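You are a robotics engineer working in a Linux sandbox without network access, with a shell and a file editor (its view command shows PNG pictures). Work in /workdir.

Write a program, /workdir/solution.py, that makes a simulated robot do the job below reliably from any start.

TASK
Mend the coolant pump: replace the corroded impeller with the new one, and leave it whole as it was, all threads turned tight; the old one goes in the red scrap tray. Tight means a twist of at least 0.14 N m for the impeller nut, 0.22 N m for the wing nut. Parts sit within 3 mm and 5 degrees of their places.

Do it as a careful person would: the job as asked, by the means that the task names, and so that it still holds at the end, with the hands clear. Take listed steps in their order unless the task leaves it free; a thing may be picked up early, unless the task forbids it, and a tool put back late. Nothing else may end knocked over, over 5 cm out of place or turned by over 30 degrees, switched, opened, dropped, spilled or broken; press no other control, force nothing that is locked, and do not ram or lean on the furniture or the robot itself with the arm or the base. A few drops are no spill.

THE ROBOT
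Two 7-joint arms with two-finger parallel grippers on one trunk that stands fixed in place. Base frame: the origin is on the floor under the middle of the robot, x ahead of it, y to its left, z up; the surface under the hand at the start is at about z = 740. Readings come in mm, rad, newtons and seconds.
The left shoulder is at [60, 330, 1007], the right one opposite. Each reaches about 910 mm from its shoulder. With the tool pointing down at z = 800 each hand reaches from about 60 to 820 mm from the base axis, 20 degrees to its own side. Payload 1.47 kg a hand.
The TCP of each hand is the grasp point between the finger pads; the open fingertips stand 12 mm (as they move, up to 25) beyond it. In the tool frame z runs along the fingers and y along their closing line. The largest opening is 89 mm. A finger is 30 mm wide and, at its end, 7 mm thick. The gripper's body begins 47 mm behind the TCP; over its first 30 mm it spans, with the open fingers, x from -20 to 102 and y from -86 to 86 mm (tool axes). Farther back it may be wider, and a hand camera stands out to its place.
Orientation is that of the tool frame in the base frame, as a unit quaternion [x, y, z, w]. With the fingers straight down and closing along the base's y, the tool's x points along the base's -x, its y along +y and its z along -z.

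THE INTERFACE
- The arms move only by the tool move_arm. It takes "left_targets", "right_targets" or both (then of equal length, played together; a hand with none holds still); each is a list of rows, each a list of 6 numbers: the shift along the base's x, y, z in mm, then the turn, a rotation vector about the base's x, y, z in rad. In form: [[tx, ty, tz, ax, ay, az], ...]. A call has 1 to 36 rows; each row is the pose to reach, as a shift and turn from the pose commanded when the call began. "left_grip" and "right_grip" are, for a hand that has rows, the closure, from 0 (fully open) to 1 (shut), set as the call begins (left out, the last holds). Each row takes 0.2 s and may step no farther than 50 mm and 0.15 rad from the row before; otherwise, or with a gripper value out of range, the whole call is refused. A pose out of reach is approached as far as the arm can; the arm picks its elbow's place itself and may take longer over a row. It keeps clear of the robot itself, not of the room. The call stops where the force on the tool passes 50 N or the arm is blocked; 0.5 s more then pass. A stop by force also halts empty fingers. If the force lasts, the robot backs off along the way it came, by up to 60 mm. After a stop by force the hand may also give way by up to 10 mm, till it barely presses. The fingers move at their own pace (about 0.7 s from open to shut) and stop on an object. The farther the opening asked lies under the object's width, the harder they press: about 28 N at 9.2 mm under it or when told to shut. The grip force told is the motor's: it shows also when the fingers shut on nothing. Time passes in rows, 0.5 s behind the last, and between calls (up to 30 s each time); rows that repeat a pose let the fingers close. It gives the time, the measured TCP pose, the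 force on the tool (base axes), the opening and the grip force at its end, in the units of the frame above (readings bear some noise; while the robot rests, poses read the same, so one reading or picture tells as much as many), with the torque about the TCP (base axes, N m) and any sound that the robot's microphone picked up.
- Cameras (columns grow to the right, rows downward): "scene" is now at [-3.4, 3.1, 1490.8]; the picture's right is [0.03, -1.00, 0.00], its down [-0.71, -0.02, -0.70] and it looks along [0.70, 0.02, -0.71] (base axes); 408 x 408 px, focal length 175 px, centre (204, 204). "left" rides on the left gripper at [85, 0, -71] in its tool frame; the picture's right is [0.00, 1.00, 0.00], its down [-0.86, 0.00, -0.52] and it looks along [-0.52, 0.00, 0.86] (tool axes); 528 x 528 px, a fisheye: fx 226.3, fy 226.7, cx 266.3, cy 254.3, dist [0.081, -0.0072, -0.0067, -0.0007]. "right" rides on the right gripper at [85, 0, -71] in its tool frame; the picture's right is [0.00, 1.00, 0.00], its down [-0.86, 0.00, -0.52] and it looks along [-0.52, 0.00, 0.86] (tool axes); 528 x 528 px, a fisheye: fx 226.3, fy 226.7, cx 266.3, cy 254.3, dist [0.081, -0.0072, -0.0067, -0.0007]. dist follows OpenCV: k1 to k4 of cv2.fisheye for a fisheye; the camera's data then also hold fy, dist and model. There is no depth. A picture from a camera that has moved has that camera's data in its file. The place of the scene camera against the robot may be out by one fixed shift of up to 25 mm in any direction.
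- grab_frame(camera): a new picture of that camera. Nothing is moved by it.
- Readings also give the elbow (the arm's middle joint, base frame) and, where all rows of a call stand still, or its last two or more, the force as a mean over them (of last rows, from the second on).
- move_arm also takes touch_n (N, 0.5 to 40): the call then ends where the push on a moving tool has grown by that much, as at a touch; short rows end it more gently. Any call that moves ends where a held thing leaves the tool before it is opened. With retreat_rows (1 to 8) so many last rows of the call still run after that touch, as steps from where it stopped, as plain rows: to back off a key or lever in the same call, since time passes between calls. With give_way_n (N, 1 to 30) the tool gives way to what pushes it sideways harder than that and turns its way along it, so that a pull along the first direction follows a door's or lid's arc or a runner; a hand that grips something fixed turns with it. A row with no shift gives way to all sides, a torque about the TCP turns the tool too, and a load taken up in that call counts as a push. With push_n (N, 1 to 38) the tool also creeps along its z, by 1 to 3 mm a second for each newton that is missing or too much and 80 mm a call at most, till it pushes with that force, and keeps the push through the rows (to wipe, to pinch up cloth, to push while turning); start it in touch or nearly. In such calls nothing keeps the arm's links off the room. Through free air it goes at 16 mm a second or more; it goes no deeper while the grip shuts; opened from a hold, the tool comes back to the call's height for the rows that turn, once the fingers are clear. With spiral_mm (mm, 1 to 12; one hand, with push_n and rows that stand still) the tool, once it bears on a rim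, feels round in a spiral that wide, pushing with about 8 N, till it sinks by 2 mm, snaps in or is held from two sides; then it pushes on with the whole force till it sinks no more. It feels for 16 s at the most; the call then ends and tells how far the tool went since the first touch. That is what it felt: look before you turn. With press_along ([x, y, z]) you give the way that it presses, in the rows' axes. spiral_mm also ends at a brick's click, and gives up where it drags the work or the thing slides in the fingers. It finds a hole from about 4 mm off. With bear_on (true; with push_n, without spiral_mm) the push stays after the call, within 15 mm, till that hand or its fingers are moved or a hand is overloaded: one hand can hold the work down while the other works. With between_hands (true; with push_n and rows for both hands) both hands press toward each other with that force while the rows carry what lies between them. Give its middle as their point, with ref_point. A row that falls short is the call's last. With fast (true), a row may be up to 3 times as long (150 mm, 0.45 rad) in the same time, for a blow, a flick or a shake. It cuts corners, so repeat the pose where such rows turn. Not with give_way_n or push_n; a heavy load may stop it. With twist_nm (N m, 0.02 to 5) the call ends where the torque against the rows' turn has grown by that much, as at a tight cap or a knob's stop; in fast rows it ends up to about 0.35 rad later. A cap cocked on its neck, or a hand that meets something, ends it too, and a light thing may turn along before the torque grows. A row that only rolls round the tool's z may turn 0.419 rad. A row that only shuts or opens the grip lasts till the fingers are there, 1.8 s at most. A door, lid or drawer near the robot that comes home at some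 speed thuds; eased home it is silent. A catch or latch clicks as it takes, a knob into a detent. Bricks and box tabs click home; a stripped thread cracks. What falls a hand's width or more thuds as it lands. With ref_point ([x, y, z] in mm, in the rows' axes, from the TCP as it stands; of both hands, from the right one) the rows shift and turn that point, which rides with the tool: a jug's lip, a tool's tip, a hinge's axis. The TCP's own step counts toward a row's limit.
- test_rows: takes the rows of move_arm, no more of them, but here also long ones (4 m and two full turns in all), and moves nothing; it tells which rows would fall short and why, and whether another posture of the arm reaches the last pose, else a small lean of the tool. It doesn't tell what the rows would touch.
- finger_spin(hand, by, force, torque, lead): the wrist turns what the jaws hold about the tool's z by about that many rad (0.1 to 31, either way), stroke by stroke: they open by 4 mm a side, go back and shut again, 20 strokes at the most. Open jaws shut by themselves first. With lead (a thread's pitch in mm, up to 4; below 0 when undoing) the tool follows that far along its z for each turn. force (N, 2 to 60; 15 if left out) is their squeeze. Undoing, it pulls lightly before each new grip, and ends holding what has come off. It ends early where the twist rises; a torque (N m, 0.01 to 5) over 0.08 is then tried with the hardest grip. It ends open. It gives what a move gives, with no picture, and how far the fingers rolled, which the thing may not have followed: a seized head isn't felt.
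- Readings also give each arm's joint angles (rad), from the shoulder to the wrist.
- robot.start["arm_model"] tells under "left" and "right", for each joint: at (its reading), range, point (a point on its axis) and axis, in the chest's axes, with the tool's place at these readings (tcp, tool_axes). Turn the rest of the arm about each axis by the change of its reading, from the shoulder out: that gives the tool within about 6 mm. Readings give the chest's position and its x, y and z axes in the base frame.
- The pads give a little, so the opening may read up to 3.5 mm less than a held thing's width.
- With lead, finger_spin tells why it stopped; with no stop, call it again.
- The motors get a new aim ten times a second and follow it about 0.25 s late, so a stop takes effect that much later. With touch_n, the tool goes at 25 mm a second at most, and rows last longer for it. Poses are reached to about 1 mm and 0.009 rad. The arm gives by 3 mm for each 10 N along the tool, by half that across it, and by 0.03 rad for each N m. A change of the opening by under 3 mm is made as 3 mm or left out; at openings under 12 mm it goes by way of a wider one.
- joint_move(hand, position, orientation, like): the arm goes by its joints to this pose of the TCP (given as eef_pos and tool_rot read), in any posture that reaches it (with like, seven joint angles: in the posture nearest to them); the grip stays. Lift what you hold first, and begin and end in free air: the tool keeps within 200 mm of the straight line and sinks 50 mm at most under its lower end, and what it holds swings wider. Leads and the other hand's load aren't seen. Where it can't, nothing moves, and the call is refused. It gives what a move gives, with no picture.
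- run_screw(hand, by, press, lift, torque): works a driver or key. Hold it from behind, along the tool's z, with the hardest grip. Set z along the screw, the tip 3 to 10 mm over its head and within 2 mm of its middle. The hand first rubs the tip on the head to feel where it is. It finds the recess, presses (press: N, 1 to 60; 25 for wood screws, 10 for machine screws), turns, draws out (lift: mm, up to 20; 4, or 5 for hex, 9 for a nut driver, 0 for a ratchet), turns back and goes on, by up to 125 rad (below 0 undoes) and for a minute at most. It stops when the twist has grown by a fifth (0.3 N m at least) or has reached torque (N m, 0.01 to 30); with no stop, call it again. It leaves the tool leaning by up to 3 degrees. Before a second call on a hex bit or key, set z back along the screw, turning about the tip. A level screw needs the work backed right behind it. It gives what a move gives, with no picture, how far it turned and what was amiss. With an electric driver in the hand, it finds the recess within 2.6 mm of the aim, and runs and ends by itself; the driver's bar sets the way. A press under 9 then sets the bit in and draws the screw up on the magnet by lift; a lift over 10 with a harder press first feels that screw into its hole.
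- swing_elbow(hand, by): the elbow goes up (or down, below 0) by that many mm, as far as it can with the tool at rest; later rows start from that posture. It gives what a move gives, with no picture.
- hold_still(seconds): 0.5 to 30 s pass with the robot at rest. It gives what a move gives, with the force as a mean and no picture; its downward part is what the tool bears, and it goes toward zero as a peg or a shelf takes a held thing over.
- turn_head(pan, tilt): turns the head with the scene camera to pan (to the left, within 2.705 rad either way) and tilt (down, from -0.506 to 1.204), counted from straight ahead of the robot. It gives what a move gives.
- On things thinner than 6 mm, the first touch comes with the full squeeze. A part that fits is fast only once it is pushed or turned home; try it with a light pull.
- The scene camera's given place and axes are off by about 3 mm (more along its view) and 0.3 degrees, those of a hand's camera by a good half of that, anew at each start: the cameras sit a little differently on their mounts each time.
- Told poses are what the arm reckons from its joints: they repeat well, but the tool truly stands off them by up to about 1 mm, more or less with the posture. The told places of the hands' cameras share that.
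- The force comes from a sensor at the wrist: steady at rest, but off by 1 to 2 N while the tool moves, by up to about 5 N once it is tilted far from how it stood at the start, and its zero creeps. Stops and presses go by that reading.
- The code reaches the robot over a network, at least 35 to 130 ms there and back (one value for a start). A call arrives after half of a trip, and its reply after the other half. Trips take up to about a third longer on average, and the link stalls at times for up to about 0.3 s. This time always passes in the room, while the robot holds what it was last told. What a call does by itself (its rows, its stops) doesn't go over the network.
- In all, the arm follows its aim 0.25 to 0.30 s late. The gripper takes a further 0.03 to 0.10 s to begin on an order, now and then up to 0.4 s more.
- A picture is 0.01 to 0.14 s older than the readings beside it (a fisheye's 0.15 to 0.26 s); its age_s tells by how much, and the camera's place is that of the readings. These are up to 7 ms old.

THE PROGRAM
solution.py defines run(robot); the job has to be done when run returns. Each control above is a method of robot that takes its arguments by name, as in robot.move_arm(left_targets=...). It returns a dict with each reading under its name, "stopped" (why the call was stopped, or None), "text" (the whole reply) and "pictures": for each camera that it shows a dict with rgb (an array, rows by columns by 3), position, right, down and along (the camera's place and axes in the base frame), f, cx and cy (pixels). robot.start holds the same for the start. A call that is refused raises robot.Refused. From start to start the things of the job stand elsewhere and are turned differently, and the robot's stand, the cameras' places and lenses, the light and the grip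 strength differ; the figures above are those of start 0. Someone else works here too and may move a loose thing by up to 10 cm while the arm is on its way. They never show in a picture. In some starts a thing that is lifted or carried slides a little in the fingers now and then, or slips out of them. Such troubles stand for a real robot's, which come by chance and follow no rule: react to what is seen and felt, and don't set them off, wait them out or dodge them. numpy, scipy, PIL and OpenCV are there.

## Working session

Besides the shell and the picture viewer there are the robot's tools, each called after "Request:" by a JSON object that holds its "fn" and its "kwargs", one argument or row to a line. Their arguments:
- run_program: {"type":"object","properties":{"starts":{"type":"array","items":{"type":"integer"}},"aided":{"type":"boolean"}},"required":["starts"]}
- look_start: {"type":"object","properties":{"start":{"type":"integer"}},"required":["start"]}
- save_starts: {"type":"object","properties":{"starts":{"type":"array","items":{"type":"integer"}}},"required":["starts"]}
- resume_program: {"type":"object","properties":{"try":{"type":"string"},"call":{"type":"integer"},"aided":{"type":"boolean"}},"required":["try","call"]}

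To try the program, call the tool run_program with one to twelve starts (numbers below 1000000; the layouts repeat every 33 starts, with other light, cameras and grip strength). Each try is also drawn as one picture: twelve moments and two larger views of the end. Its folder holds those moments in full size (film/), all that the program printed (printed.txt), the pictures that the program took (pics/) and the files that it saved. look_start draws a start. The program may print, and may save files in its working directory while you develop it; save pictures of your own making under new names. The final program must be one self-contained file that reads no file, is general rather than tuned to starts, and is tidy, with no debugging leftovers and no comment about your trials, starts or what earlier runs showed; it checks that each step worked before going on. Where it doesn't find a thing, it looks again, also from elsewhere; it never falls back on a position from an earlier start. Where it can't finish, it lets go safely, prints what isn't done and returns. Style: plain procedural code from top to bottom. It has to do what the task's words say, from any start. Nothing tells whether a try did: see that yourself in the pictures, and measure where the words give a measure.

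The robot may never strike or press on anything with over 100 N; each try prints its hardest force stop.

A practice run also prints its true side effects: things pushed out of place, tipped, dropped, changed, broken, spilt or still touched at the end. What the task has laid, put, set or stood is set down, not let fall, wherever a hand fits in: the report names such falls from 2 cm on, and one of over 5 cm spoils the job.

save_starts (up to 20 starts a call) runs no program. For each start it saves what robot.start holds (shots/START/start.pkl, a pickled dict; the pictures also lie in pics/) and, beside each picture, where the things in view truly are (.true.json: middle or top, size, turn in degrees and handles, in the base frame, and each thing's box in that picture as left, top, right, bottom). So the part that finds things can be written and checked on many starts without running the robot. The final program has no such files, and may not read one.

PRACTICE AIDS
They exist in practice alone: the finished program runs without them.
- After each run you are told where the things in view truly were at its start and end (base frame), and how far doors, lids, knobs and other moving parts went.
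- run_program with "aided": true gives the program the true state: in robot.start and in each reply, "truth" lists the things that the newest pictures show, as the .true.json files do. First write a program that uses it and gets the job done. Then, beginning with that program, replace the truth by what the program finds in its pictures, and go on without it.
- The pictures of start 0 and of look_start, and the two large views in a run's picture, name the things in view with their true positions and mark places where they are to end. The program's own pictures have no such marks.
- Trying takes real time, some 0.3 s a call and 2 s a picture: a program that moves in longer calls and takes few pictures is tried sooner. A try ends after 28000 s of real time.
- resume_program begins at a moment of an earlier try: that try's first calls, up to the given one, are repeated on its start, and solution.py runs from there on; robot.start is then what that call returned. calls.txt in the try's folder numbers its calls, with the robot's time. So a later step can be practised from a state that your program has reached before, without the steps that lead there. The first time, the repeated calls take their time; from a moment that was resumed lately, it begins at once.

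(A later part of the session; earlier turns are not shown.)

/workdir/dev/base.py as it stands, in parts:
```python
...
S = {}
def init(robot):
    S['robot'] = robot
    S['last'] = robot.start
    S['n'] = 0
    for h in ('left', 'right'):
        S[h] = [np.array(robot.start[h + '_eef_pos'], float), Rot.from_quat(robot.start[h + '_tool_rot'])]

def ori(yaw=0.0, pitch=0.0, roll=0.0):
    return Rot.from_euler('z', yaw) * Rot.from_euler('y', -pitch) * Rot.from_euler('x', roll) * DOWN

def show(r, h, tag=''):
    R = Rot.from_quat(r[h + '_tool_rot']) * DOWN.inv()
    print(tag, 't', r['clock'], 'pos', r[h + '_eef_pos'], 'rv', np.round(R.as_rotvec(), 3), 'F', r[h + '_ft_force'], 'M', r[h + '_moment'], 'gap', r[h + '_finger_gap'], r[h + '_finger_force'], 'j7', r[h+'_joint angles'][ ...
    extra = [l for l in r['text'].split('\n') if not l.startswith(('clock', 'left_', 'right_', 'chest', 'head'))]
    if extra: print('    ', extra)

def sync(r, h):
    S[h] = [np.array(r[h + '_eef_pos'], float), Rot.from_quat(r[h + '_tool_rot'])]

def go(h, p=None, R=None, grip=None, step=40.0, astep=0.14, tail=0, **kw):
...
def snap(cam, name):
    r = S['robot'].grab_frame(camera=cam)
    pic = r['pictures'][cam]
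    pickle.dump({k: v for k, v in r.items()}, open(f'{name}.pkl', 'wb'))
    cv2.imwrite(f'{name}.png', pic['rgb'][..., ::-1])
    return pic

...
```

View /workdir/tmp/b.png

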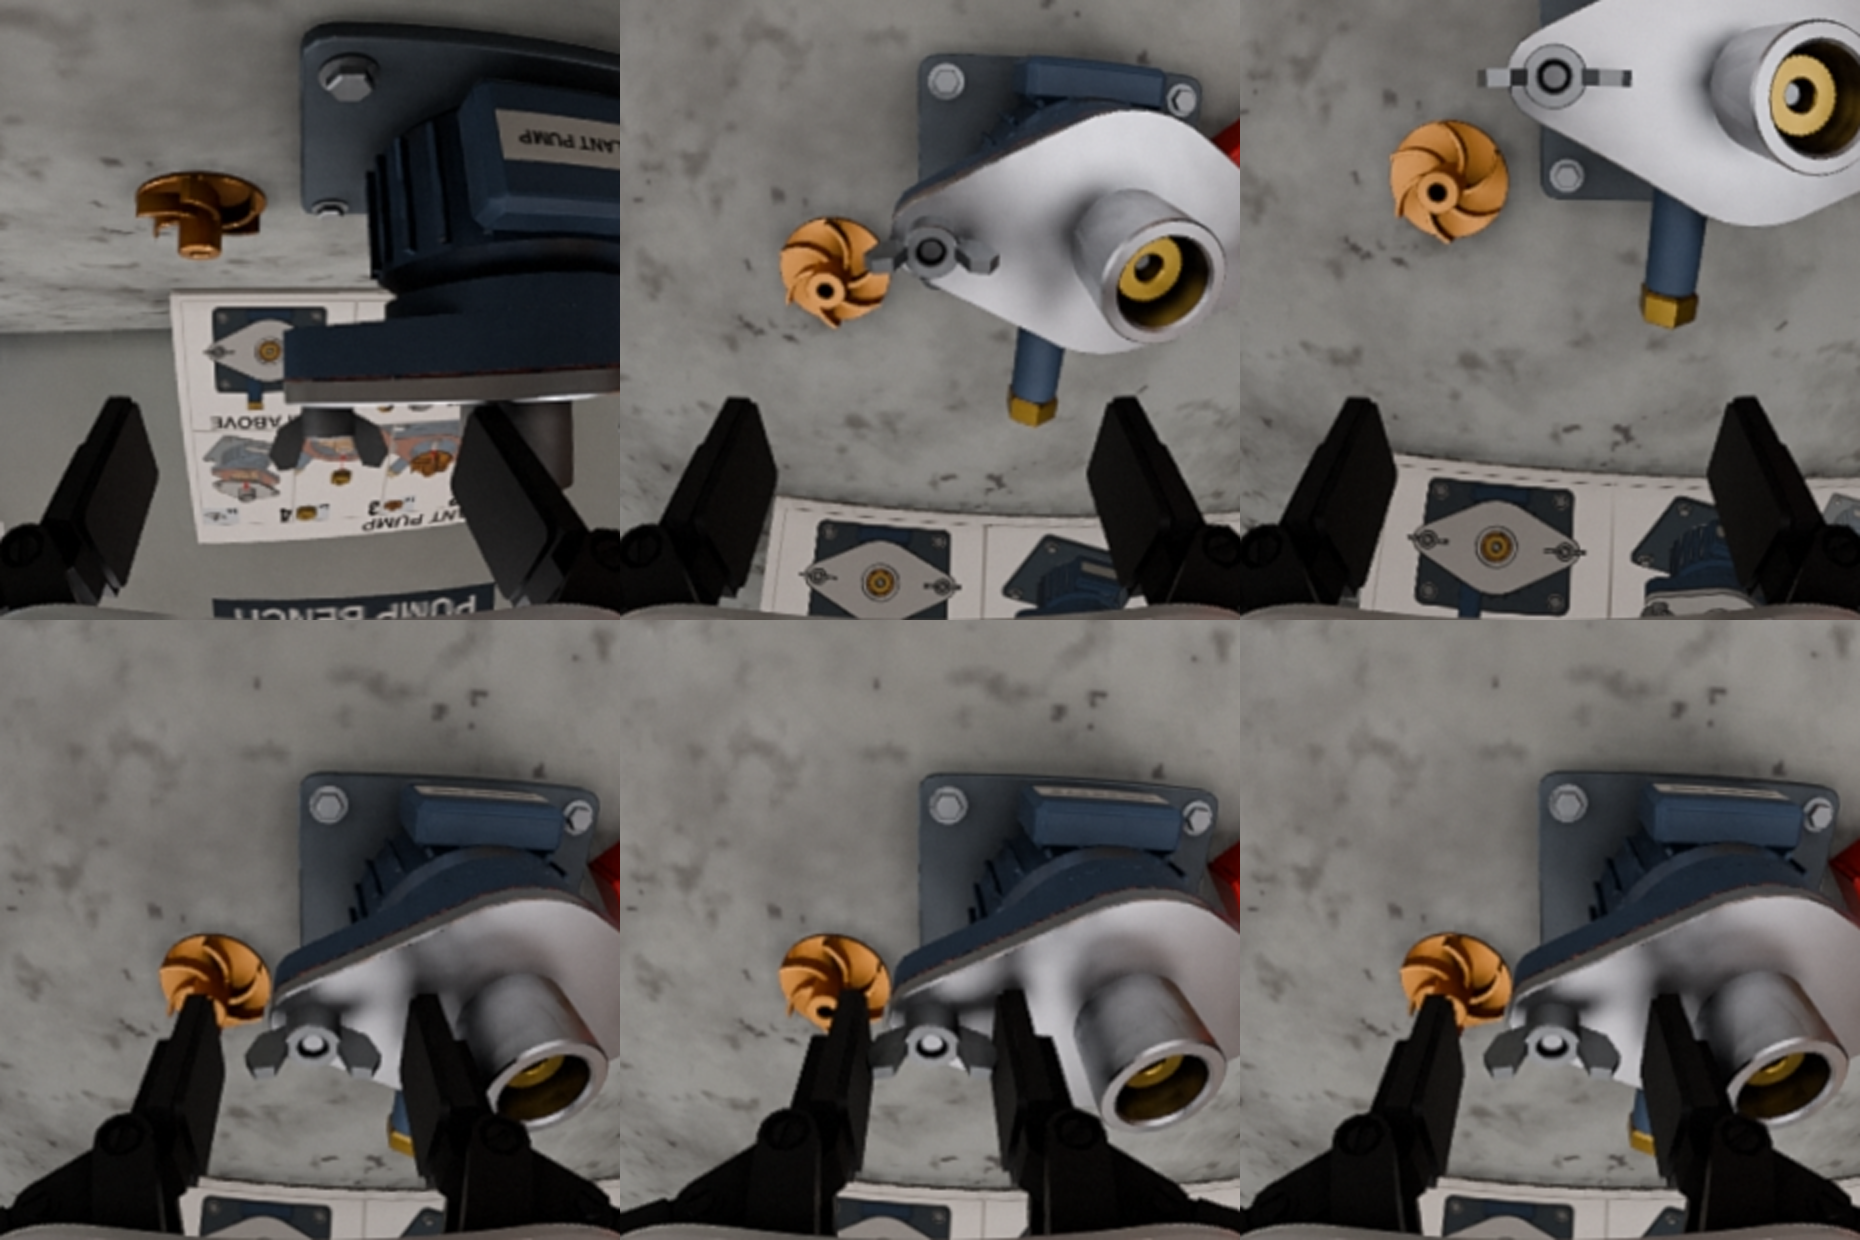

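```bash
cd /workdir; cat >> dev/base.py <<'EOF'

def pt(r, *names):
    for t in r.get('truth', []):
        if t['name'] in names: print('   T', t['name'], t.get('centre'), t.get('yaw'), t.get('tilt'), t.get('foot_top_z'), t.get('size'))
EOF
sed -i "s/extra = \[l for l in r\['text'\].split('\\\\n') if not l.startswith(('clock', 'left_', 'right_', 'chest', 'head'))\]/extra = [l for l in r['text'].split('\\\\n') if not l.startswith(('clock', 'left_', 'right_', 'chest', 'head', 'stopped')) and 'joints allow' not in l]/; s/'stop', r\['stopped'\])/'stop', (r['stopped'] or '')[:90])/" dev/base.py; grep -n "extra =" dev/base.py
cat > dev/e3.py <<'EOF'
def run(robot):
    init(robot)
    h = 'right'
    for k in range(8):
        t0=time.time()
        r = robot.finger_spin(hand=h, by=-6.283, lead=-1.25, force=30); show(r, h, 'spin'); pt(r, 'wing nut')
        print(time.time()-t0, [k for k in r.keys() if not k.startswith(('left','right'))])
        if r[h+'_finger_force'] > 5: break
    snap(h, 'w6')
    sync(r, h)
    p = S[h][0]
    r = go(h, p + [0, 0, 20]); pt(r, 'wing nut')
    snap(h, 'w7')
EOF
cat dev/base.py dev/e3.py > solution.py
```

```text
20:    extra = [l for l in r['text'].split('\n') if not l.startswith(('clock', 'left_', 'right_', 'chest', 'head', 'stopped')) and 'joints allow' not in l]
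```

Request:
{"fn": "resume_program", "kwargs": {
  "try": "runs/005_start2",
  "call": 59,
  "aided": true
}}

```text
start 2: the program ran to its end; ended at 274 s after 9 calls; force stops 0; side effects: cp wing is still touched; picture: runs/006_start2/film.png
truly, at the start (base frame, mm): new impeller middle [632.0, -209.0, 753.0], turned -175.0 degrees; pump cover middle [585.0, -100.0, 837.0], turned -90.0 degrees; wing nut middle [585.0, -40.0, 836.0], turned -90.0 degrees; wing nut middle [585.0, -160.0, 836.0], turned -90.0 degrees; red scrap tray top [565.0, 54.0, 744.0], turned -50.0 degrees; scrap tray middle [565.0, 54.0, 752.0], turned -50.0 degrees
truly, at the end (base frame, mm): new impeller middle [632.0, -209.0, 753.0], turned -175.0 degrees; pump cover middle [585.0, -100.0, 837.0], turned -90.0 degrees; impeller nut middle [585.0, -100.0, 837.0], turned -90.0 degrees; wing nut middle [585.0, -40.0, 836.0], turned -90.0 degrees; wing nut middle [585.0, -160.0, 869.0], turned -61.0 degrees; red scrap tray top [565.0, 54.0, 744.0], turned -50.0 degrees; scrap tray middle [565.0, 54.0, 752.0], turned -50.0 degrees; leaflet middle [932.0, -79.0, 873.0], turned -97.0 degrees
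T wing nut [585.0, -160.0, 839.0] 89.0 0 [829.0, 849.0] [36.0, 16.0, 20.0]
31.324228763580322 ['stopped', 'text', 'clock', 'chest position', 'chest axes', 'head pan, tilt', 'fingers rolled', 'strokes', 'truth', 'pictures']
spin t 188.7 pos [584.7, -159.7, 858.5] rv [ 0.014 -0.006  0.004] F [-0.4, 0.1, 0.0] M [-0.02, -0.05, 0.0] gap 52.5 0.0 j7 -2.173 stop 
     ['fingers rolled: -6.283', 'strokes: 3']
   T wing nut [585.0, -40.0, 836.0] -90.0 0 [826.0, 846.0] [36.0, 16.0, 20.0]
   T wing nut [585.0, -160.0, 840.0] 89.0 0 [830.0, 850.0] [36.0, 16.0, 20.0]
30.54082679748535 ['stopped', 'text', 'clock', 'chest position', 'chest axes', 'head pan, tilt', 'fingers rolled', 'strokes', 'truth', 'pictures']
spin t 221.7 pos [584.7, -159.8, 860.1] rv [ 0.01  -0.004  0.004] F [-0.5, 0.2, 0.1] M [-0.02, -0.08, 0.0] gap 52.5 0.1 j7 -2.173 stop 
     ['fingers rolled: -6.283', 'strokes: 3']
   T wing nut [585.0, -40.0, 836.0] -90.0 0 [826.0, 846.0] [36.0, 16.0, 20.0]
   T wing nut [585.0, -160.0, 842.0] 89.0 0 [832.0, 852.0] [36.0, 16.0, 20.0]
29.51209259033203 ['stopped', 'text', 'clock', 'chest position', 'chest axes', 'head pan, tilt', 'fingers rolled', 'strokes', 'truth', 'pictures']
spin t 255.0 pos [585.3, -159.7, 861.8] rv [ 0.008 -0.008  0.006] F [-0.6, 0.0, 0.4] M [-0.02, -0.08, 0.0] gap 52.5 0.1 j7 -2.176 stop 
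     ['fingers rolled: -6.283', 'strokes: 3']
   T wing nut [585.0, -40.0, 836.0] -90.0 0 [826.0, 846.0] [36.0, 16.0, 20.0]
   T wing nut [585.0, -160.0, 843.0] 89.0 0 [833.0, 853.0] [36.0, 16.0, 20.0]
28.221569538116455 ['stopped', 'text', 'clock', 'chest position', 'chest axes', 'head pan, tilt', 'fingers rolled', 'strokes', 'truth', 'pictures']
spin t 272.2 pos [585.3, -160.4, 867.9] rv [ 0.014 -0.012  0.532] F [-0.7, 0.3, 0.1] M [-0.05, -0.1, 0.0] gap 35.9 27.9 j7 -2.69 stop it has come off its thread and is still held
     ['fingers rolled: -3.665', 'strokes: 2']
   T wing nut [585.0, -40.0, 836.0] -90.0 0 [826.0, 846.0] [36.0, 16.0, 20.0]
   T wing nut [585.0, -160.0, 849.0] -61.0 0 [839.0, 859.0] [36.0, 16.0, 20.0]
15.55011510848999 ['stopped', 'text', 'clock', 'chest position', 'chest axes', 'head pan, tilt', 'fingers rolled', 'strokes', 'truth', 'pictures']
go t 273.3 pos [585.2, -160.4, 887.5] rv [ 0.014 -0.012  0.53 ] F [-0.4, -0.2, -0.3] M [0.01, -0.04, 0.01] gap 35.9 28.1 j7 -2.7 stop 
   T wing nut [585.0, -40.0, 836.0] -90.0 0 [826.0, 846.0] [36.0, 16.0, 20.0]
   T wing nut [585.0, -160.0, 868.0] -61.0 0 [858.0, 878.0] [36.0, 16.0, 20.0]
```

```bash
cd /workdir; cat runs/006*/printed.txt
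```

```text
spin t 122.1 pos [584.9, -159.8, 855.0] rv [ 0.    -0.008 -0.004] F [-0.5, 0.4, 0.1] M [-0.06, -0.08, 0.0] gap 52.5 0.0 j7 -2.175 stop 
     ['fingers rolled: -6.283', 'strokes: 3']
   T wing nut [585.0, -40.0, 836.0] -90.0 0 [826.0, 846.0] [36.0, 16.0, 20.0]
   T wing nut [585.0, -160.0, 838.0] 89.0 0 [828.0, 848.0] [36.0, 16.0, 20.0]
30.651723623275757 ['stopped', 'text', 'clock', 'chest position', 'chest axes', 'head pan, tilt', 'fingers rolled', 'strokes', 'truth', 'pictures']
spin t 155.4 pos [585.1, -159.6, 856.6] rv [ 0.012 -0.008  0.   ] F [-0.4, 0.4, 0.0] M [-0.06, -0.06, 0.0] gap 52.5 0.1 j7 -2.171 stop 
     ['fingers rolled: -6.283', 'strokes: 3']
   T wing nut [585.0, -40.0, 836.0] -90.0 0 [826.0, 846.0] [36.0, 16.0, 20.0]
   T wing nut [585.0, -160.0, 839.0] 89.0 0 [829.0, 849.0] [36.0, 16.0, 20.0]
31.324228763580322 ['stopped', 'text', 'clock', 'chest position', 'chest axes', 'head pan, tilt', 'fingers rolled', 'strokes', 'truth', 'pictures']
spin t 188.7 pos [584.7, -159.7, 858.5] rv [ 0.014 -0.006  0.004] F [-0.4, 0.1, 0.0] M [-0.02, -0.05, 0.0] gap 52.5 0.0 j7 -2.173 stop 
     ['fingers rolled: -6.283', 'strokes: 3']
   T wing nut [585.0, -40.0, 836.0] -90.0 0 [826.0, 846.0] [36.0, 16.0, 20.0]
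   T wing nut [585.0, -160.0, 840.0] 89.0 0 [830.0, 850.0] [36.0, 16.0, 20.0]
30.54082679748535 ['stopped', 'text', 'clock', 'chest position', 'chest axes', 'head pan, tilt', 'fingers rolled', 'strokes', 'truth', 'pictures']
spin t 221.7 pos [584.7, -159.8, 860.1] rv [ 0.01  -0.004  0.004] F [-0.5, 0.2, 0.1] M [-0.02, -0.08, 0.0] gap 52.5 0.1 j7 -2.173 stop 
     ['fingers rolled: -6.283', 'strokes: 3']
   T wing nut [585.0, -40.0, 836.0] -90.0 0 [826.0, 846.0] [36.0, 16.0, 20.0]
   T wing nut [585.0, -160.0, 842.0] 89.0 0 [832.0, 852.0] [36.0, 16.0, 20.0]
29.51209259033203 ['stopped', 'text', 'clock', 'chest position', 'chest axes', 'head pan, tilt', 'fingers rolled', 'strokes', 'truth', 'pictures']
spin t 255.0 pos [585.3, -159.7, 861.8] rv [ 0.008 -0.008  0.006] F [-0.6, 0.0, 0.4] M [-0.02, -0.08, 0.0] gap 52.5 0.1 j7 -2.176 stop 
     ['fingers rolled: -6.283', 'strokes: 3']
   T wing nut [585.0, -40.0, 836.0] -90.0 0 [826.0, 846.0] [36.0, 16.0, 20.0]
   T wing nut [585.0, -160.0, 843.0] 89.0 0 [833.0, 853.0] [36.0, 16.0, 20.0]
28.221569538116455 ['stopped', 'text', 'clock', 'chest position', 'chest axes', 'head pan, tilt', 'fingers rolled', 'strokes', 'truth', 'pictures']
spin t 272.2 pos [585.3, -160.4, 867.9] rv [ 0.014 -0.012  0.532] F [-0.7, 0.3, 0.1] M [-0.05, -0.1, 0.0] gap 35.9 27.9 j7 -2.69 stop it has come off its thread and is still held
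     ['fingers rolled: -3.665', 'strokes: 2']
   T wing nut [585.0, -40.0, 836.0] -90.0 0 [826.0, 846.0] [36.0, 16.0, 20.0]
   T wing nut [585.0, -160.0, 849.0] -61.0 0 [839.0, 859.0] [36.0, 16.0, 20.0]
15.55011510848999 ['stopped', 'text', 'clock', 'chest position', 'chest axes', 'head pan, tilt', 'fingers rolled', 'strokes', 'truth', 'pictures']
go t 273.3 pos [585.2, -160.4, 887.5] rv [ 0.014 -0.012  0.53 ] F [-0.4, -0.2, -0.3] M [0.01, -0.04, 0.01] gap 35.9 28.1 j7 -2.7 stop 
   T wing nut [585.0, -40.0, 836.0] -90.0 0 [826.0, 846.0] [36.0, 16.0, 20.0]
   T wing nut [585.0, -160.0, 868.0] -61.0 0 [858.0, 878.0] [36.0, 16.0, 20.0]
```

```bash
cd /workdir; tail -3 runs/006_start2/calls.txt; cat >> dev/base.py <<'EOF'

def roll(h, ang, dz=0.0, grip=None, astep=0.41, tail=0, lead_in=0, **kw):
    p0, R0 = S[h]
    n = max(1, int(np.ceil(abs(ang) / astep)))
    rows = [[0.0]*6]*lead_in + [[0, 0, dz * k / n, 0, 0, ang * k / n] for k in range(1, n + 1)]
    rows += [rows[-1]] * tail
    a = {h + '_targets': [[float(x) for x in r] for r in rows]}
    if grip is not None: a[h + '_grip'] = grip
    r = S['robot'].move_arm(**a, **kw)
    S['last'] = r
    S[h] = [p0 + [0, 0, dz], Rot.from_euler('z', ang) * R0]
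    if r['stopped']: sync(r, h)
    show(r, h, 'roll')
    return r
EOF
cat > dev/e4.py <<'EOF'
def run(robot):
    init(robot)
    h = 'right'
    go(h, [470, -200, 890], ori(0))
    go(h, [470, -200, 780], ori(0))
    r = go(h, [470, -200, 760], step=2, touch_n=2); pt(r, 'wing nut')
    go(h, grip=0.42, tail=0)
    r = go(h, [470, -200, 890]); pt(r, 'wing nut')
    go(h, [585, -40, 890])
    go(h, [585, -40, 853])
    r = go(h, grip=1.0)
    for k in range(10):
        r = roll(h, 0.05, 0.01)
    pt(r, 'wing nut')
    r = roll(h, np.pi - 0.5, 0.5); pt(r, 'wing nut')
    for k in range(1, 16):
        z = 853 + 0.625 * k
        go(h, grip=0.42)
        roll(h, -np.pi, z - S[h][0][2])
        go(h, grip=1.0)
        r = roll(h, np.pi, 0.625 + 1.5, tail=1); pt(r, 'wing nut')
        if r[h + '_ft_force'][2] > -1.5: break
    r = go(h, S[h][0] + [0, 0, 20], step=3, touch_n=5); pt(r, 'wing nut')
    snap(h, 'w7')
EOF
cat dev/base.py dev/e4.py > solution.py
```

```text
66 272.4 s grab_frame
67 273.3 s move_arm
68 273.5 s grab_frame
```

Request:
{"fn": "resume_program", "kwargs": {
  "try": "runs/006_start2",
  "call": 68,
  "aided": true
}}

```text
start 2: the program ran to its end; ended at 321 s after 33 calls; force stops 0; side effects: cp wing is still touched; picture: runs/007_start2/film.png
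truly, at the start (base frame, mm): new impeller middle [632.0, -209.0, 753.0], turned -175.0 degrees; pump cover middle [585.0, -100.0, 837.0], turned -90.0 degrees; wing nut middle [585.0, -40.0, 836.0], turned -90.0 degrees; wing nut middle [585.0, -160.0, 836.0], turned -90.0 degrees; red scrap tray top [565.0, 54.0, 744.0], turned -50.0 degrees; scrap tray middle [565.0, 54.0, 752.0], turned -50.0 degrees
truly, at the end (base frame, mm): new impeller middle [632.0, -209.0, 753.0], turned -175.0 degrees; pump cover middle [585.0, -100.0, 837.0], turned -90.0 degrees; impeller nut middle [585.0, -100.0, 837.0], turned -90.0 degrees; wing nut middle [585.0, -40.0, 838.0], turned 153.0 degrees; wing nut middle [471.0, -200.0, 750.0], turned -92.0 degrees; red scrap tray top [565.0, 54.0, 744.0], turned -50.0 degrees; scrap tray middle [565.0, 54.0, 752.0], turned -50.0 degrees; leaflet middle [932.0, -79.0, 873.0], turned -97.0 degrees
os [584.4, -40.8, 853.3] rv [0.    0.006 1.084] F [-0.5, 0.6, -0.2] M [-0.08, -0.07, 0.0] gap 51.2 0.0 j7 -3.065 stop 
roll t 300.2 pos [584.2, -40.8, 852.5] rv [ 2.000e-03 -7.000e-03 -2.062e+00] F [-0.7, 0.7, -0.3] M [-0.09, -0.09, 0.0] gap 51.2 0.0 j7 0.079 stop 
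go t 301.8 pos [584.2, -40.8, 852.7] rv [ 2.000e-03 -5.000e-03 -2.059e+00] F [-1.1, 0.8, 0.3] M [-0.09, -0.08, 0.01] gap 35.6 28.1 j7 0.077 stop 
roll t 304.3 pos [585.7, -38.3, 853.3] rv [ 0.004 -0.002  1.087] F [5.6, 5.6, -2.8] M [0.1, -0.06, -0.04] gap 35.6 27.7 j7 -3.065 stop 
   T wing nut [585.0, -40.0, 837.0] 152.0 0 [827.0, 847.0] [36.0, 16.0, 20.0]
   T wing nut [471.0, -200.0, 750.0] -92.0 0 [740.0, 760.0] [36.0, 16.0, 20.0]
go t 305.8 pos [585.7, -38.2, 853.3] rv [ 0.004 -0.002  1.089] F [-0.4, 0.5, 0.1] M [-0.08, -0.06, 0.0] gap 51.2 0.0 j7 -3.07 stop 
roll t 308.1 pos [584.4, -40.5, 853.3] rv [ 0.    -0.007 -2.062] F [-0.7, 0.4, 0.2] M [-0.06, -0.1, 0.01] gap 51.2 0.1 j7 0.079 stop 
go t 309.2 pos [584.3, -40.7, 853.3] rv [ 0.    -0.005 -2.058] F [-0.9, 0.4, 0.4] M [-0.05, -0.08, 0.01] gap 35.6 27.6 j7 0.075 stop 
roll t 311.6 pos [585.6, -38.7, 854.1] rv [ 0.006 -0.002  1.082] F [5.1, 5.4, -2.1] M [0.14, -0.03, -0.02] gap 35.6 28.6 j7 -3.063 stop 
   T wing nut [585.0, -40.0, 837.0] -28.0 0 [827.0, 847.0] [36.0, 16.0, 20.0]
   T wing nut [471.0, -200.0, 750.0] -92.0 0 [740.0, 760.0] [36.0, 16.0, 20.0]
go t 313.1 pos [585.6, -38.6, 854.0] rv [ 0.006 -0.002  1.087] F [-0.3, 0.3, 0.2] M [-0.05, -0.03, 0.0] gap 51.2 0.0 j7 -3.067 stop 
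roll t 315.5 pos [584.3, -40.9, 854.0] rv [ 5.000e-03  2.000e-03 -2.065e+00] F [-0.4, 0.8, -0.3] M [-0.1, -0.05, -0.01] gap 51.2 0.1 j7 0.082 stop 
go t 317.3 pos [584.5, -40.7, 854.5] rv [ 5.000e-03 -2.000e-03 -2.064e+00] F [-0.8, 0.1, 0.2] M [-0.11, -0.17, 0.01] gap 35.6 27.8 j7 0.082 stop 
roll t 319.7 pos [585.4, -38.8, 855.1] rv [ 0.006 -0.002  1.084] F [5.4, 5.7, -1.3] M [0.1, -0.03, 0.01] gap 35.6 28.3 j7 -3.065 stop 
   T wing nut [585.0, -40.0, 838.0] 153.0 0 [828.0, 848.0] [36.0, 16.0, 20.0]
   T wing nut [471.0, -200.0, 750.0] -92.0 0 [740.0, 760.0] [36.0, 16.0, 20.0]
go t 320.9 pos [585.4, -38.9, 855.1] rv [ 0.006 -0.002  1.089] F [4.3, 3.5, 0.0] M [-0.05, -0.04, -0.01] gap 35.6 27.9 j7 -3.068 stop stopped in row 3 (right hand): the force on the tool changed by as much as was asked; the 
   T wing nut [585.0, -40.0, 838.0] 153.0 0 [828.0, 848.0] [36.0, 16.0, 20.0]
   T wing nut [471.0, -200.0, 750.0] -92.0 0 [740.0, 760.0] [36.0, 16.0, 20.0]
```

```bash
cd /workdir; cat runs/007*/printed.txt | grep -v "T wing nut \[4" | cut -c1-170
```

```text
go t 275.7 pos [471.4, -199.5, 890.2] rv [0.    0.002 0.   ] F [0.0, 0.4, 0.3] M [-0.06, -0.01, -0.01] gap 35.9 28.0 j7 -2.08 stop 
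go t 277.0 pos [470.1, -199.3, 779.6] rv [-0.002  0.002 -0.002] F [-0.4, 0.0, -0.1] M [0.0, -0.06, 0.01] gap 35.9 28.1 j7 -2.0 stop 
go t 279.2 pos [471.1, -200.0, 769.3] rv [ 0.     0.002 -0.002] F [-0.7, 0.0, 0.7] M [0.0, -0.08, 0.01] gap 35.9 27.6 j7 -1.995 stop stopped in row 7 (right hand): the fo
   T wing nut [585.0, -40.0, 836.0] -90.0 0 [826.0, 846.0] [36.0, 16.0, 20.0]
go t 281.0 pos [469.9, -199.6, 769.3] rv [ 0.     0.002 -0.002] F [-0.2, 0.3, 0.1] M [-0.03, -0.03, 0.01] gap 51.2 0.1 j7 -1.993 stop 
go t 282.5 pos [468.9, -200.5, 889.7] rv [ 0.     0.    -0.002] F [-0.1, 0.2, 0.0] M [-0.04, -0.03, -0.02] gap 51.2 0.1 j7 -2.08 stop 
   T wing nut [585.0, -40.0, 836.0] -90.0 0 [826.0, 846.0] [36.0, 16.0, 20.0]
go t 284.2 pos [584.8, -39.9, 889.6] rv [-0.004  0.004 -0.002] F [-0.4, 0.3, -0.1] M [-0.03, -0.07, 0.02] gap 51.2 0.0 j7 -2.079 stop 
go t 285.2 pos [584.0, -40.5, 852.1] rv [-0.002  0.002 -0.002] F [-0.5, 0.1, 0.3] M [-0.02, -0.08, 0.01] gap 51.2 0.1 j7 -2.058 stop 
go t 286.8 pos [583.8, -39.6, 853.0] rv [0.    0.002 0.   ] F [0.2, 2.0, -0.1] M [0.05, -0.1, 0.03] gap 35.6 27.4 j7 -2.058 stop 
roll t 287.8 pos [583.8, -39.7, 853.0] rv [0.    0.    0.046] F [-0.1, 2.1, 0.1] M [0.15, -0.13, -0.15] gap 35.6 28.5 j7 -2.101 stop 
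roll t 288.6 pos [583.8, -39.7, 852.9] rv [0.002 0.    0.098] F [-1.1, 0.5, 0.8] M [-0.2, -0.09, -0.08] gap 35.6 28.6 j7 -2.152 stop 
roll t 289.5 pos [583.8, -39.8, 852.9] rv [0.002 0.    0.154] F [0.0, 1.9, 0.1] M [-0.31, -0.11, -0.04] gap 35.6 28.1 j7 -2.206 stop 
roll t 290.4 pos [583.8, -39.8, 852.9] rv [0.002 0.    0.196] F [0.5, 2.1, 0.2] M [-0.3, -0.07, 0.01] gap 35.6 27.8 j7 -2.248 stop 
roll t 291.2 pos [583.8, -39.9, 852.8] rv [0.    0.    0.251] F [-0.6, -0.2, 0.0] M [-0.09, -0.05, -0.02] gap 35.6 27.9 j7 -2.299 stop 
roll t 292.1 pos [583.8, -40.0, 852.8] rv [0.    0.    0.301] F [-0.5, 0.0, -0.1] M [-0.11, -0.05, -0.01] gap 35.6 28.2 j7 -2.351 stop 
roll t 293.0 pos [583.9, -40.0, 852.9] rv [0.    0.    0.348] F [-0.7, -0.1, 0.0] M [-0.04, -0.06, -0.01] gap 35.6 28.1 j7 -2.393 stop 
roll t 293.9 pos [583.9, -40.1, 852.9] rv [0.    0.    0.401] F [-0.7, 0.5, 0.2] M [-0.12, -0.08, -0.02] gap 35.6 27.7 j7 -2.445 stop 
roll t 294.8 pos [583.9, -40.1, 852.9] rv [0.    0.    0.448] F [-1.0, 0.4, 0.0] M [-0.08, -0.14, -0.01] gap 35.6 28.0 j7 -2.492 stop 
roll t 295.6 pos [583.9, -40.3, 853.1] rv [0.    0.    0.501] F [-0.6, 0.2, -0.2] M [-0.05, -0.1, -0.01] gap 35.6 28.3 j7 -2.545 stop 
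   T wing nut [585.0, -40.0, 836.0] -62.0 0 [826.0, 846.0] [36.0, 16.0, 20.0]
roll t 296.9 pos [584.3, -40.9, 853.2] rv [-0.006 -0.002  1.084] F [-1.2, -0.2, -0.4] M [-0.17, -0.35, 0.0] gap 35.6 27.8 j7 -3.06 stop 
     ['right hand out of reach, approached as far as the arm can: row 2 (row 2: joint 7 at its end (1 is at the shoulder); short by 0.0 mm and 0.175 rad)']
   T wing nut [585.0, -40.0, 836.0] -28.0 0 [826.0, 846.0] [36.0, 16.0, 20.0]
go t 298.0 pos [584.4, -40.8, 853.3] rv [0.    0.006 1.084] F [-0.5, 0.6, -0.2] M [-0.08, -0.07, 0.0] gap 51.2 0.0 j7 -3.065 stop 
roll t 300.2 pos [584.2, -40.8, 852.5] rv [ 2.000e-03 -7.000e-03 -2.062e+00] F [-0.7, 0.7, -0.3] M [-0.09, -0.09, 0.0] gap 51.2 0.0 j7 0.079 stop 
go t 301.8 pos [584.2, -40.8, 852.7] rv [ 2.000e-03 -5.000e-03 -2.059e+00] F [-1.1, 0.8, 0.3] M [-0.09, -0.08, 0.01] gap 35.6 28.1 j7 0.077 stop 
roll t 304.3 pos [585.7, -38.3, 853.3] rv [ 0.004 -0.002  1.087] F [5.6, 5.6, -2.8] M [0.1, -0.06, -0.04] gap 35.6 27.7 j7 -3.065 stop 
   T wing nut [585.0, -40.0, 837.0] 152.0 0 [827.0, 847.0] [36.0, 16.0, 20.0]
go t 305.8 pos [585.7, -38.2, 853.3] rv [ 0.004 -0.002  1.089] F [-0.4, 0.5, 0.1] M [-0.08, -0.06, 0.0] gap 51.2 0.0 j7 -3.07 stop 
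roll t 308.1 pos [584.4, -40.5, 853.3] rv [ 0.    -0.007 -2.062] F [-0.7, 0.4, 0.2] M [-0.06, -0.1, 0.01] gap 51.2 0.1 j7 0.079 stop 
go t 309.2 pos [584.3, -40.7, 853.3] rv [ 0.    -0.005 -2.058] F [-0.9, 0.4, 0.4] M [-0.05, -0.08, 0.01] gap 35.6 27.6 j7 0.075 stop 
roll t 311.6 pos [585.6, -38.7, 854.1] rv [ 0.006 -0.002  1.082] F [5.1, 5.4, -2.1] M [0.14, -0.03, -0.02] gap 35.6 28.6 j7 -3.063 stop 
   T wing nut [585.0, -40.0, 837.0] -28.0 0 [827.0, 847.0] [36.0, 16.0, 20.0]
go t 313.1 pos [585.6, -38.6, 854.0] rv [ 0.006 -0.002  1.087] F [-0.3, 0.3, 0.2] M [-0.05, -0.03, 0.0] gap 51.2 0.0 j7 -3.067 stop 
roll t 315.5 pos [584.3, -40.9, 854.0] rv [ 5.000e-03  2.000e-03 -2.065e+00] F [-0.4, 0.8, -0.3] M [-0.1, -0.05, -0.01] gap 51.2 0.1 j7 0.082 stop 
go t 317.3 pos [584.5, -40.7, 854.5] rv [ 5.000e-03 -2.000e-03 -2.064e+00] F [-0.8, 0.1, 0.2] M [-0.11, -0.17, 0.01] gap 35.6 27.8 j7 0.082 stop 
roll t 319.7 pos [585.4, -38.8, 855.1] rv [ 0.006 -0.002  1.084] F [5.4, 5.7, -1.3] M [0.1, -0.03, 0.01] gap 35.6 28.3 j7 -3.065 stop 
   T wing nut [585.0, -40.0, 838.0] 153.0 0 [828.0, 848.0] [36.0, 16.0, 20.0]
go t 320.9 pos [585.4, -38.9, 855.1] rv [ 0.006 -0.002  1.089] F [4.3, 3.5, 0.0] M [-0.05, -0.04, -0.01] gap 35.6 27.9 j7 -3.068 stop stopped in row 3 (right hand): the f
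   T wing nut [585.0, -40.0, 838.0] 153.0 0 [828.0, 848.0] [36.0, 16.0, 20.0]
```

```bash
cd /workdir; cat > dev/e5.py <<'EOF'
def run(robot):
    init(robot)
    go('left', [350, 330, 1050], ori())
    h = 'right'
    rng = np.random.default_rng(0)
    for k in range(6):
        p = np.array([560, -150, 900.]) + np.round(rng.uniform(-40, 40, 3))
        print('target', p)
        go(h, p, ori())
        r = robot.hold_still(seconds=0.5); show(r, h, 'hold')
        r = go(h)
        for j in range(2):
            e = p - np.array(r[h + '_eef_pos'])
            print('   corr', e.round(2))
            r = go(h, S[h][0] + e)
        r = go(h, S[h][0] + [0, 0, -10], step=5)
    go(h, [560, -150, 900], ori())
    for k in range(3):
        r = roll(h, -np.pi, astep=1.2, fast=True)
        r = roll(h, np.pi)
    for k in range(3):
        r = roll(h, -np.pi)
        r = roll(h, np.pi, tail=2)
EOF
cat dev/base.py dev/e5.py > solution.py
```

```text
(no output)
```

Request:
{"fn": "run_program", "kwargs": {
  "starts": [2,3],
  "aided": true
}}

```text
start 2: the program crashed; ended at 42 s after 39 calls; force stops 1, the hardest at 50 N; side effects: none; picture: runs/008_start2/film.png
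truly, at the start (base frame, mm): new impeller middle [632.0, -209.0, 753.0], turned -175.0 degrees; pump cover middle [585.0, -100.0, 837.0], turned -90.0 degrees; wing nut middle [585.0, -40.0, 836.0], turned -90.0 degrees; wing nut middle [585.0, -160.0, 836.0], turned -90.0 degrees; red scrap tray top [565.0, 54.0, 744.0], turned -50.0 degrees; scrap tray middle [565.0, 54.0, 752.0], turned -50.0 degrees
truly, at the end (base frame, mm): new impeller middle [632.0, -209.0, 753.0], turned -175.0 degrees; pump cover middle [585.0, -100.0, 837.0], turned -90.0 degrees; impeller nut middle [585.0, -100.0, 837.0], turned -90.0 degrees; wing nut middle [585.0, -40.0, 836.0], turned -90.0 degrees; wing nut middle [585.0, -160.0, 836.0], turned -90.0 degrees; red scrap tray top [565.0, 54.0, 744.0], turned -50.0 degrees; scrap tray middle [565.0, 54.0, 752.0], turned -50.0 degrees; leaflet middle [932.0, -79.0, 873.0], turned -97.0 degrees
] F [-0.6, 0.2, -0.1] M [-0.04, -0.08, -0.01] gap 88.9 0.0 j7 -2.485 stop 
     ['stops so far: 1, the hardest at 50 N']
   corr [0.1 1.  0. ]
go t 33.8 pos [589.1, -186.4, 918.1] rv [-0.004  0.     0.004] F [-0.5, 0.2, 0.0] M [-0.03, -0.07, 0.0] gap 88.9 0.1 j7 -2.482 stop 
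     ['stops so far: 1, the hardest at 50 N']
go t 34.8 pos [589.1, -186.4, 907.7] rv [-0.004  0.     0.004] F [-0.9, 0.4, -0.2] M [-0.06, -0.14, 0.0] gap 88.9 0.0 j7 -2.473 stop 
     ['stops so far: 1, the hardest at 50 N']
target [ 534. -121.  903.]
go t 36.1 pos [534.0, -122.1, 903.0] rv [-0.004 -0.002  0.004] F [-0.6, 0.5, -0.2] M [-0.08, -0.09, 0.01] gap 88.9 0.1 j7 -2.328 stop 
     ['stops so far: 1, the hardest at 50 N']
hold t 37.2 pos [533.7, -121.6, 903.1] rv [-0.004  0.     0.004] F [-0.7, 0.4, -0.1] M [-0.05, -0.1, 0.0] gap 88.9 0.0 j7 -2.33 stop 
     ['stops so far: 1, the hardest at 50 N']
go t 38.1 pos [533.7, -121.6, 903.1] rv [-0.004  0.     0.004] F [-0.6, 0.3, 0.0] M [-0.04, -0.09, 0.0] gap 88.9 0.0 j7 -2.33 stop 
     ['stops so far: 1, the hardest at 50 N']
   corr [ 0.3  0.6 -0.1]
go t 38.9 pos [534.0, -120.5, 903.2] rv [-0.004  0.     0.004] F [-0.9, 0.5, -0.1] M [-0.07, -0.15, -0.01] gap 88.9 0.1 j7 -2.328 stop 
     ['stops so far: 1, the hardest at 50 N']
   corr [ 0.  -0.5 -0.2]
go t 39.8 pos [533.8, -121.6, 902.1] rv [-0.004  0.     0.004] F [-0.6, 0.3, 0.0] M [-0.04, -0.08, 0.0] gap 88.9 0.0 j7 -2.328 stop 
     ['stops so far: 1, the hardest at 50 N']
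go t 40.9 pos [534.5, -121.7, 892.2] rv [-0.004  0.002  0.004] F [-0.2, 0.1, 0.2] M [-0.01, -0.03, 0.01] gap 88.9 0.1 j7 -2.318 stop 
     ['stops so far: 1, the hardest at 50 N']
go t 41.7 pos [559.4, -149.8, 900.7] rv [0.    0.    0.006] F [-0.6, 0.1, 0.0] M [0.0, -0.1, -0.01] gap 88.9 0.1 j7 -2.386 stop 
     ['stops so far: 1, the hardest at 50 N']
Traceback (most recent call last):
  File "solution.py", line 93, in run
    r = roll(h, -np.pi, astep=1.2, fast=True)
  File "solution.py", line 69, in roll
    r = S['robot'].move_arm(**a, **kw)
Refused: row 1 steps farther than a row can; nothing moved

start 3: the program crashed; ended at 38 s after 39 calls; force stops 0; side effects: none; picture: runs/008_start3/film.png
truly, at the start (base frame, mm): new impeller middle [652.0, -196.0, 753.0], turned -87.0 degrees; pump cover middle [635.0, 0.0, 837.0], turned -90.0 degrees; wing nut middle [635.0, 60.0, 836.0], turned -90.0 degrees; wing nut middle [635.0, -60.0, 836.0], turned -90.0 degrees; red scrap tray top [603.0, 155.0, 744.0], turned 70.0 degrees; scrap tray middle [603.0, 155.0, 752.0], turned 70.0 degrees
truly, at the end (base frame, mm): new impeller middle [652.0, -196.0, 753.0], turned -87.0 degrees; pump cover middle [635.0, 0.0, 837.0], turned -90.0 degrees; wing nut middle [635.0, 60.0, 836.0], turned -90.0 degrees; wing nut middle [635.0, -60.0, 836.0], turned -90.0 degrees; red scrap tray top [603.0, 155.0, 744.0], turned 70.0 degrees; leaflet middle [837.0, 19.0, 873.0], turned -93.0 degrees; scrap tray middle [603.0, 155.0, 752.0], turned 70.0 degrees
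.  918.]
go t 25.9 pos [588.9, -187.4, 918.2] rv [0.    0.    0.002] F [0.1, 0.0, -0.2] M [-0.01, 0.02, -0.01] gap 88.8 0.0 j7 -3.046 stop 
hold t 26.9 pos [589.0, -187.2, 917.8] rv [0.    0.    0.002] F [-0.2, 0.4, -0.1] M [-0.06, -0.02, 0.0] gap 88.8 0.1 j7 -3.046 stop 
go t 27.7 pos [589.0, -187.2, 917.9] rv [0.    0.    0.002] F [-0.2, 0.2, 0.3] M [-0.02, -0.02, -0.01] gap 88.8 0.0 j7 -3.046 stop 
   corr [0.  0.2 0.1]
go t 28.5 pos [589.0, -187.2, 917.9] rv [0.    0.    0.002] F [-0.2, 0.2, 0.1] M [-0.03, -0.02, 0.0] gap 88.8 0.1 j7 -3.046 stop 
   corr [0.  0.2 0.1]
go t 29.3 pos [589.0, -187.2, 917.9] rv [0.    0.    0.002] F [-0.1, 0.0, 0.0] M [-0.01, -0.02, 0.0] gap 88.8 0.0 j7 -3.046 stop 
go t 30.3 pos [588.6, -186.6, 908.0] rv [0.    0.002 0.002] F [-0.1, 0.2, 0.3] M [-0.04, -0.03, -0.01] gap 88.8 0.0 j7 -3.049 stop 
target [ 534. -121.  903.]
go t 31.5 pos [533.6, -121.3, 903.1] rv [-0.002 -0.002  0.   ] F [-0.1, 0.0, -0.1] M [0.0, 0.0, 0.0] gap 88.8 0.1 j7 -2.848 stop 
hold t 32.5 pos [533.9, -121.4, 903.1] rv [0.    0.    0.002] F [0.1, 0.4, -0.1] M [-0.05, 0.02, -0.01] gap 88.8 0.1 j7 -2.852 stop 
go t 33.3 pos [533.8, -121.4, 903.1] rv [0.    0.    0.002] F [-0.1, 0.2, -0.1] M [-0.02, 0.0, -0.01] gap 88.8 0.1 j7 -2.852 stop 
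   corr [ 0.2  0.4 -0.1]
go t 34.1 pos [533.9, -120.4, 903.1] rv [0.    0.    0.002] F [0.0, 0.4, 0.0] M [-0.06, 0.0, -0.01] gap 88.8 0.1 j7 -2.85 stop 
   corr [ 0.1 -0.6 -0.1]
go t 34.9 pos [533.8, -121.5, 903.1] rv [0.    0.    0.002] F [-0.2, 0.2, -0.2] M [-0.02, -0.03, -0.01] gap 88.8 0.1 j7 -2.852 stop 
go t 35.9 pos [533.6, -121.6, 892.7] rv [-0.002  0.002  0.002] F [-0.2, 0.3, -0.2] M [-0.04, -0.03, 0.0] gap 88.8 0.0 j7 -2.859 stop 
go t 37.5 pos [558.9, -148.0, 899.9] rv [0.    0.    0.002] F [0.0, -0.1, 0.0] M [0.01, 0.0, 0.0] gap 88.8 0.0 j7 -2.936 stop 
Traceback (most recent call last):
  File "solution.py", line 93, in run
    r = roll(h, -np.pi, astep=1.2, fast=True)
  File "solution.py", line 69, in roll
    r = S['robot'].move_arm(**a, **kw)
Refused: row 1 steps farther than a row can; nothing moved
```

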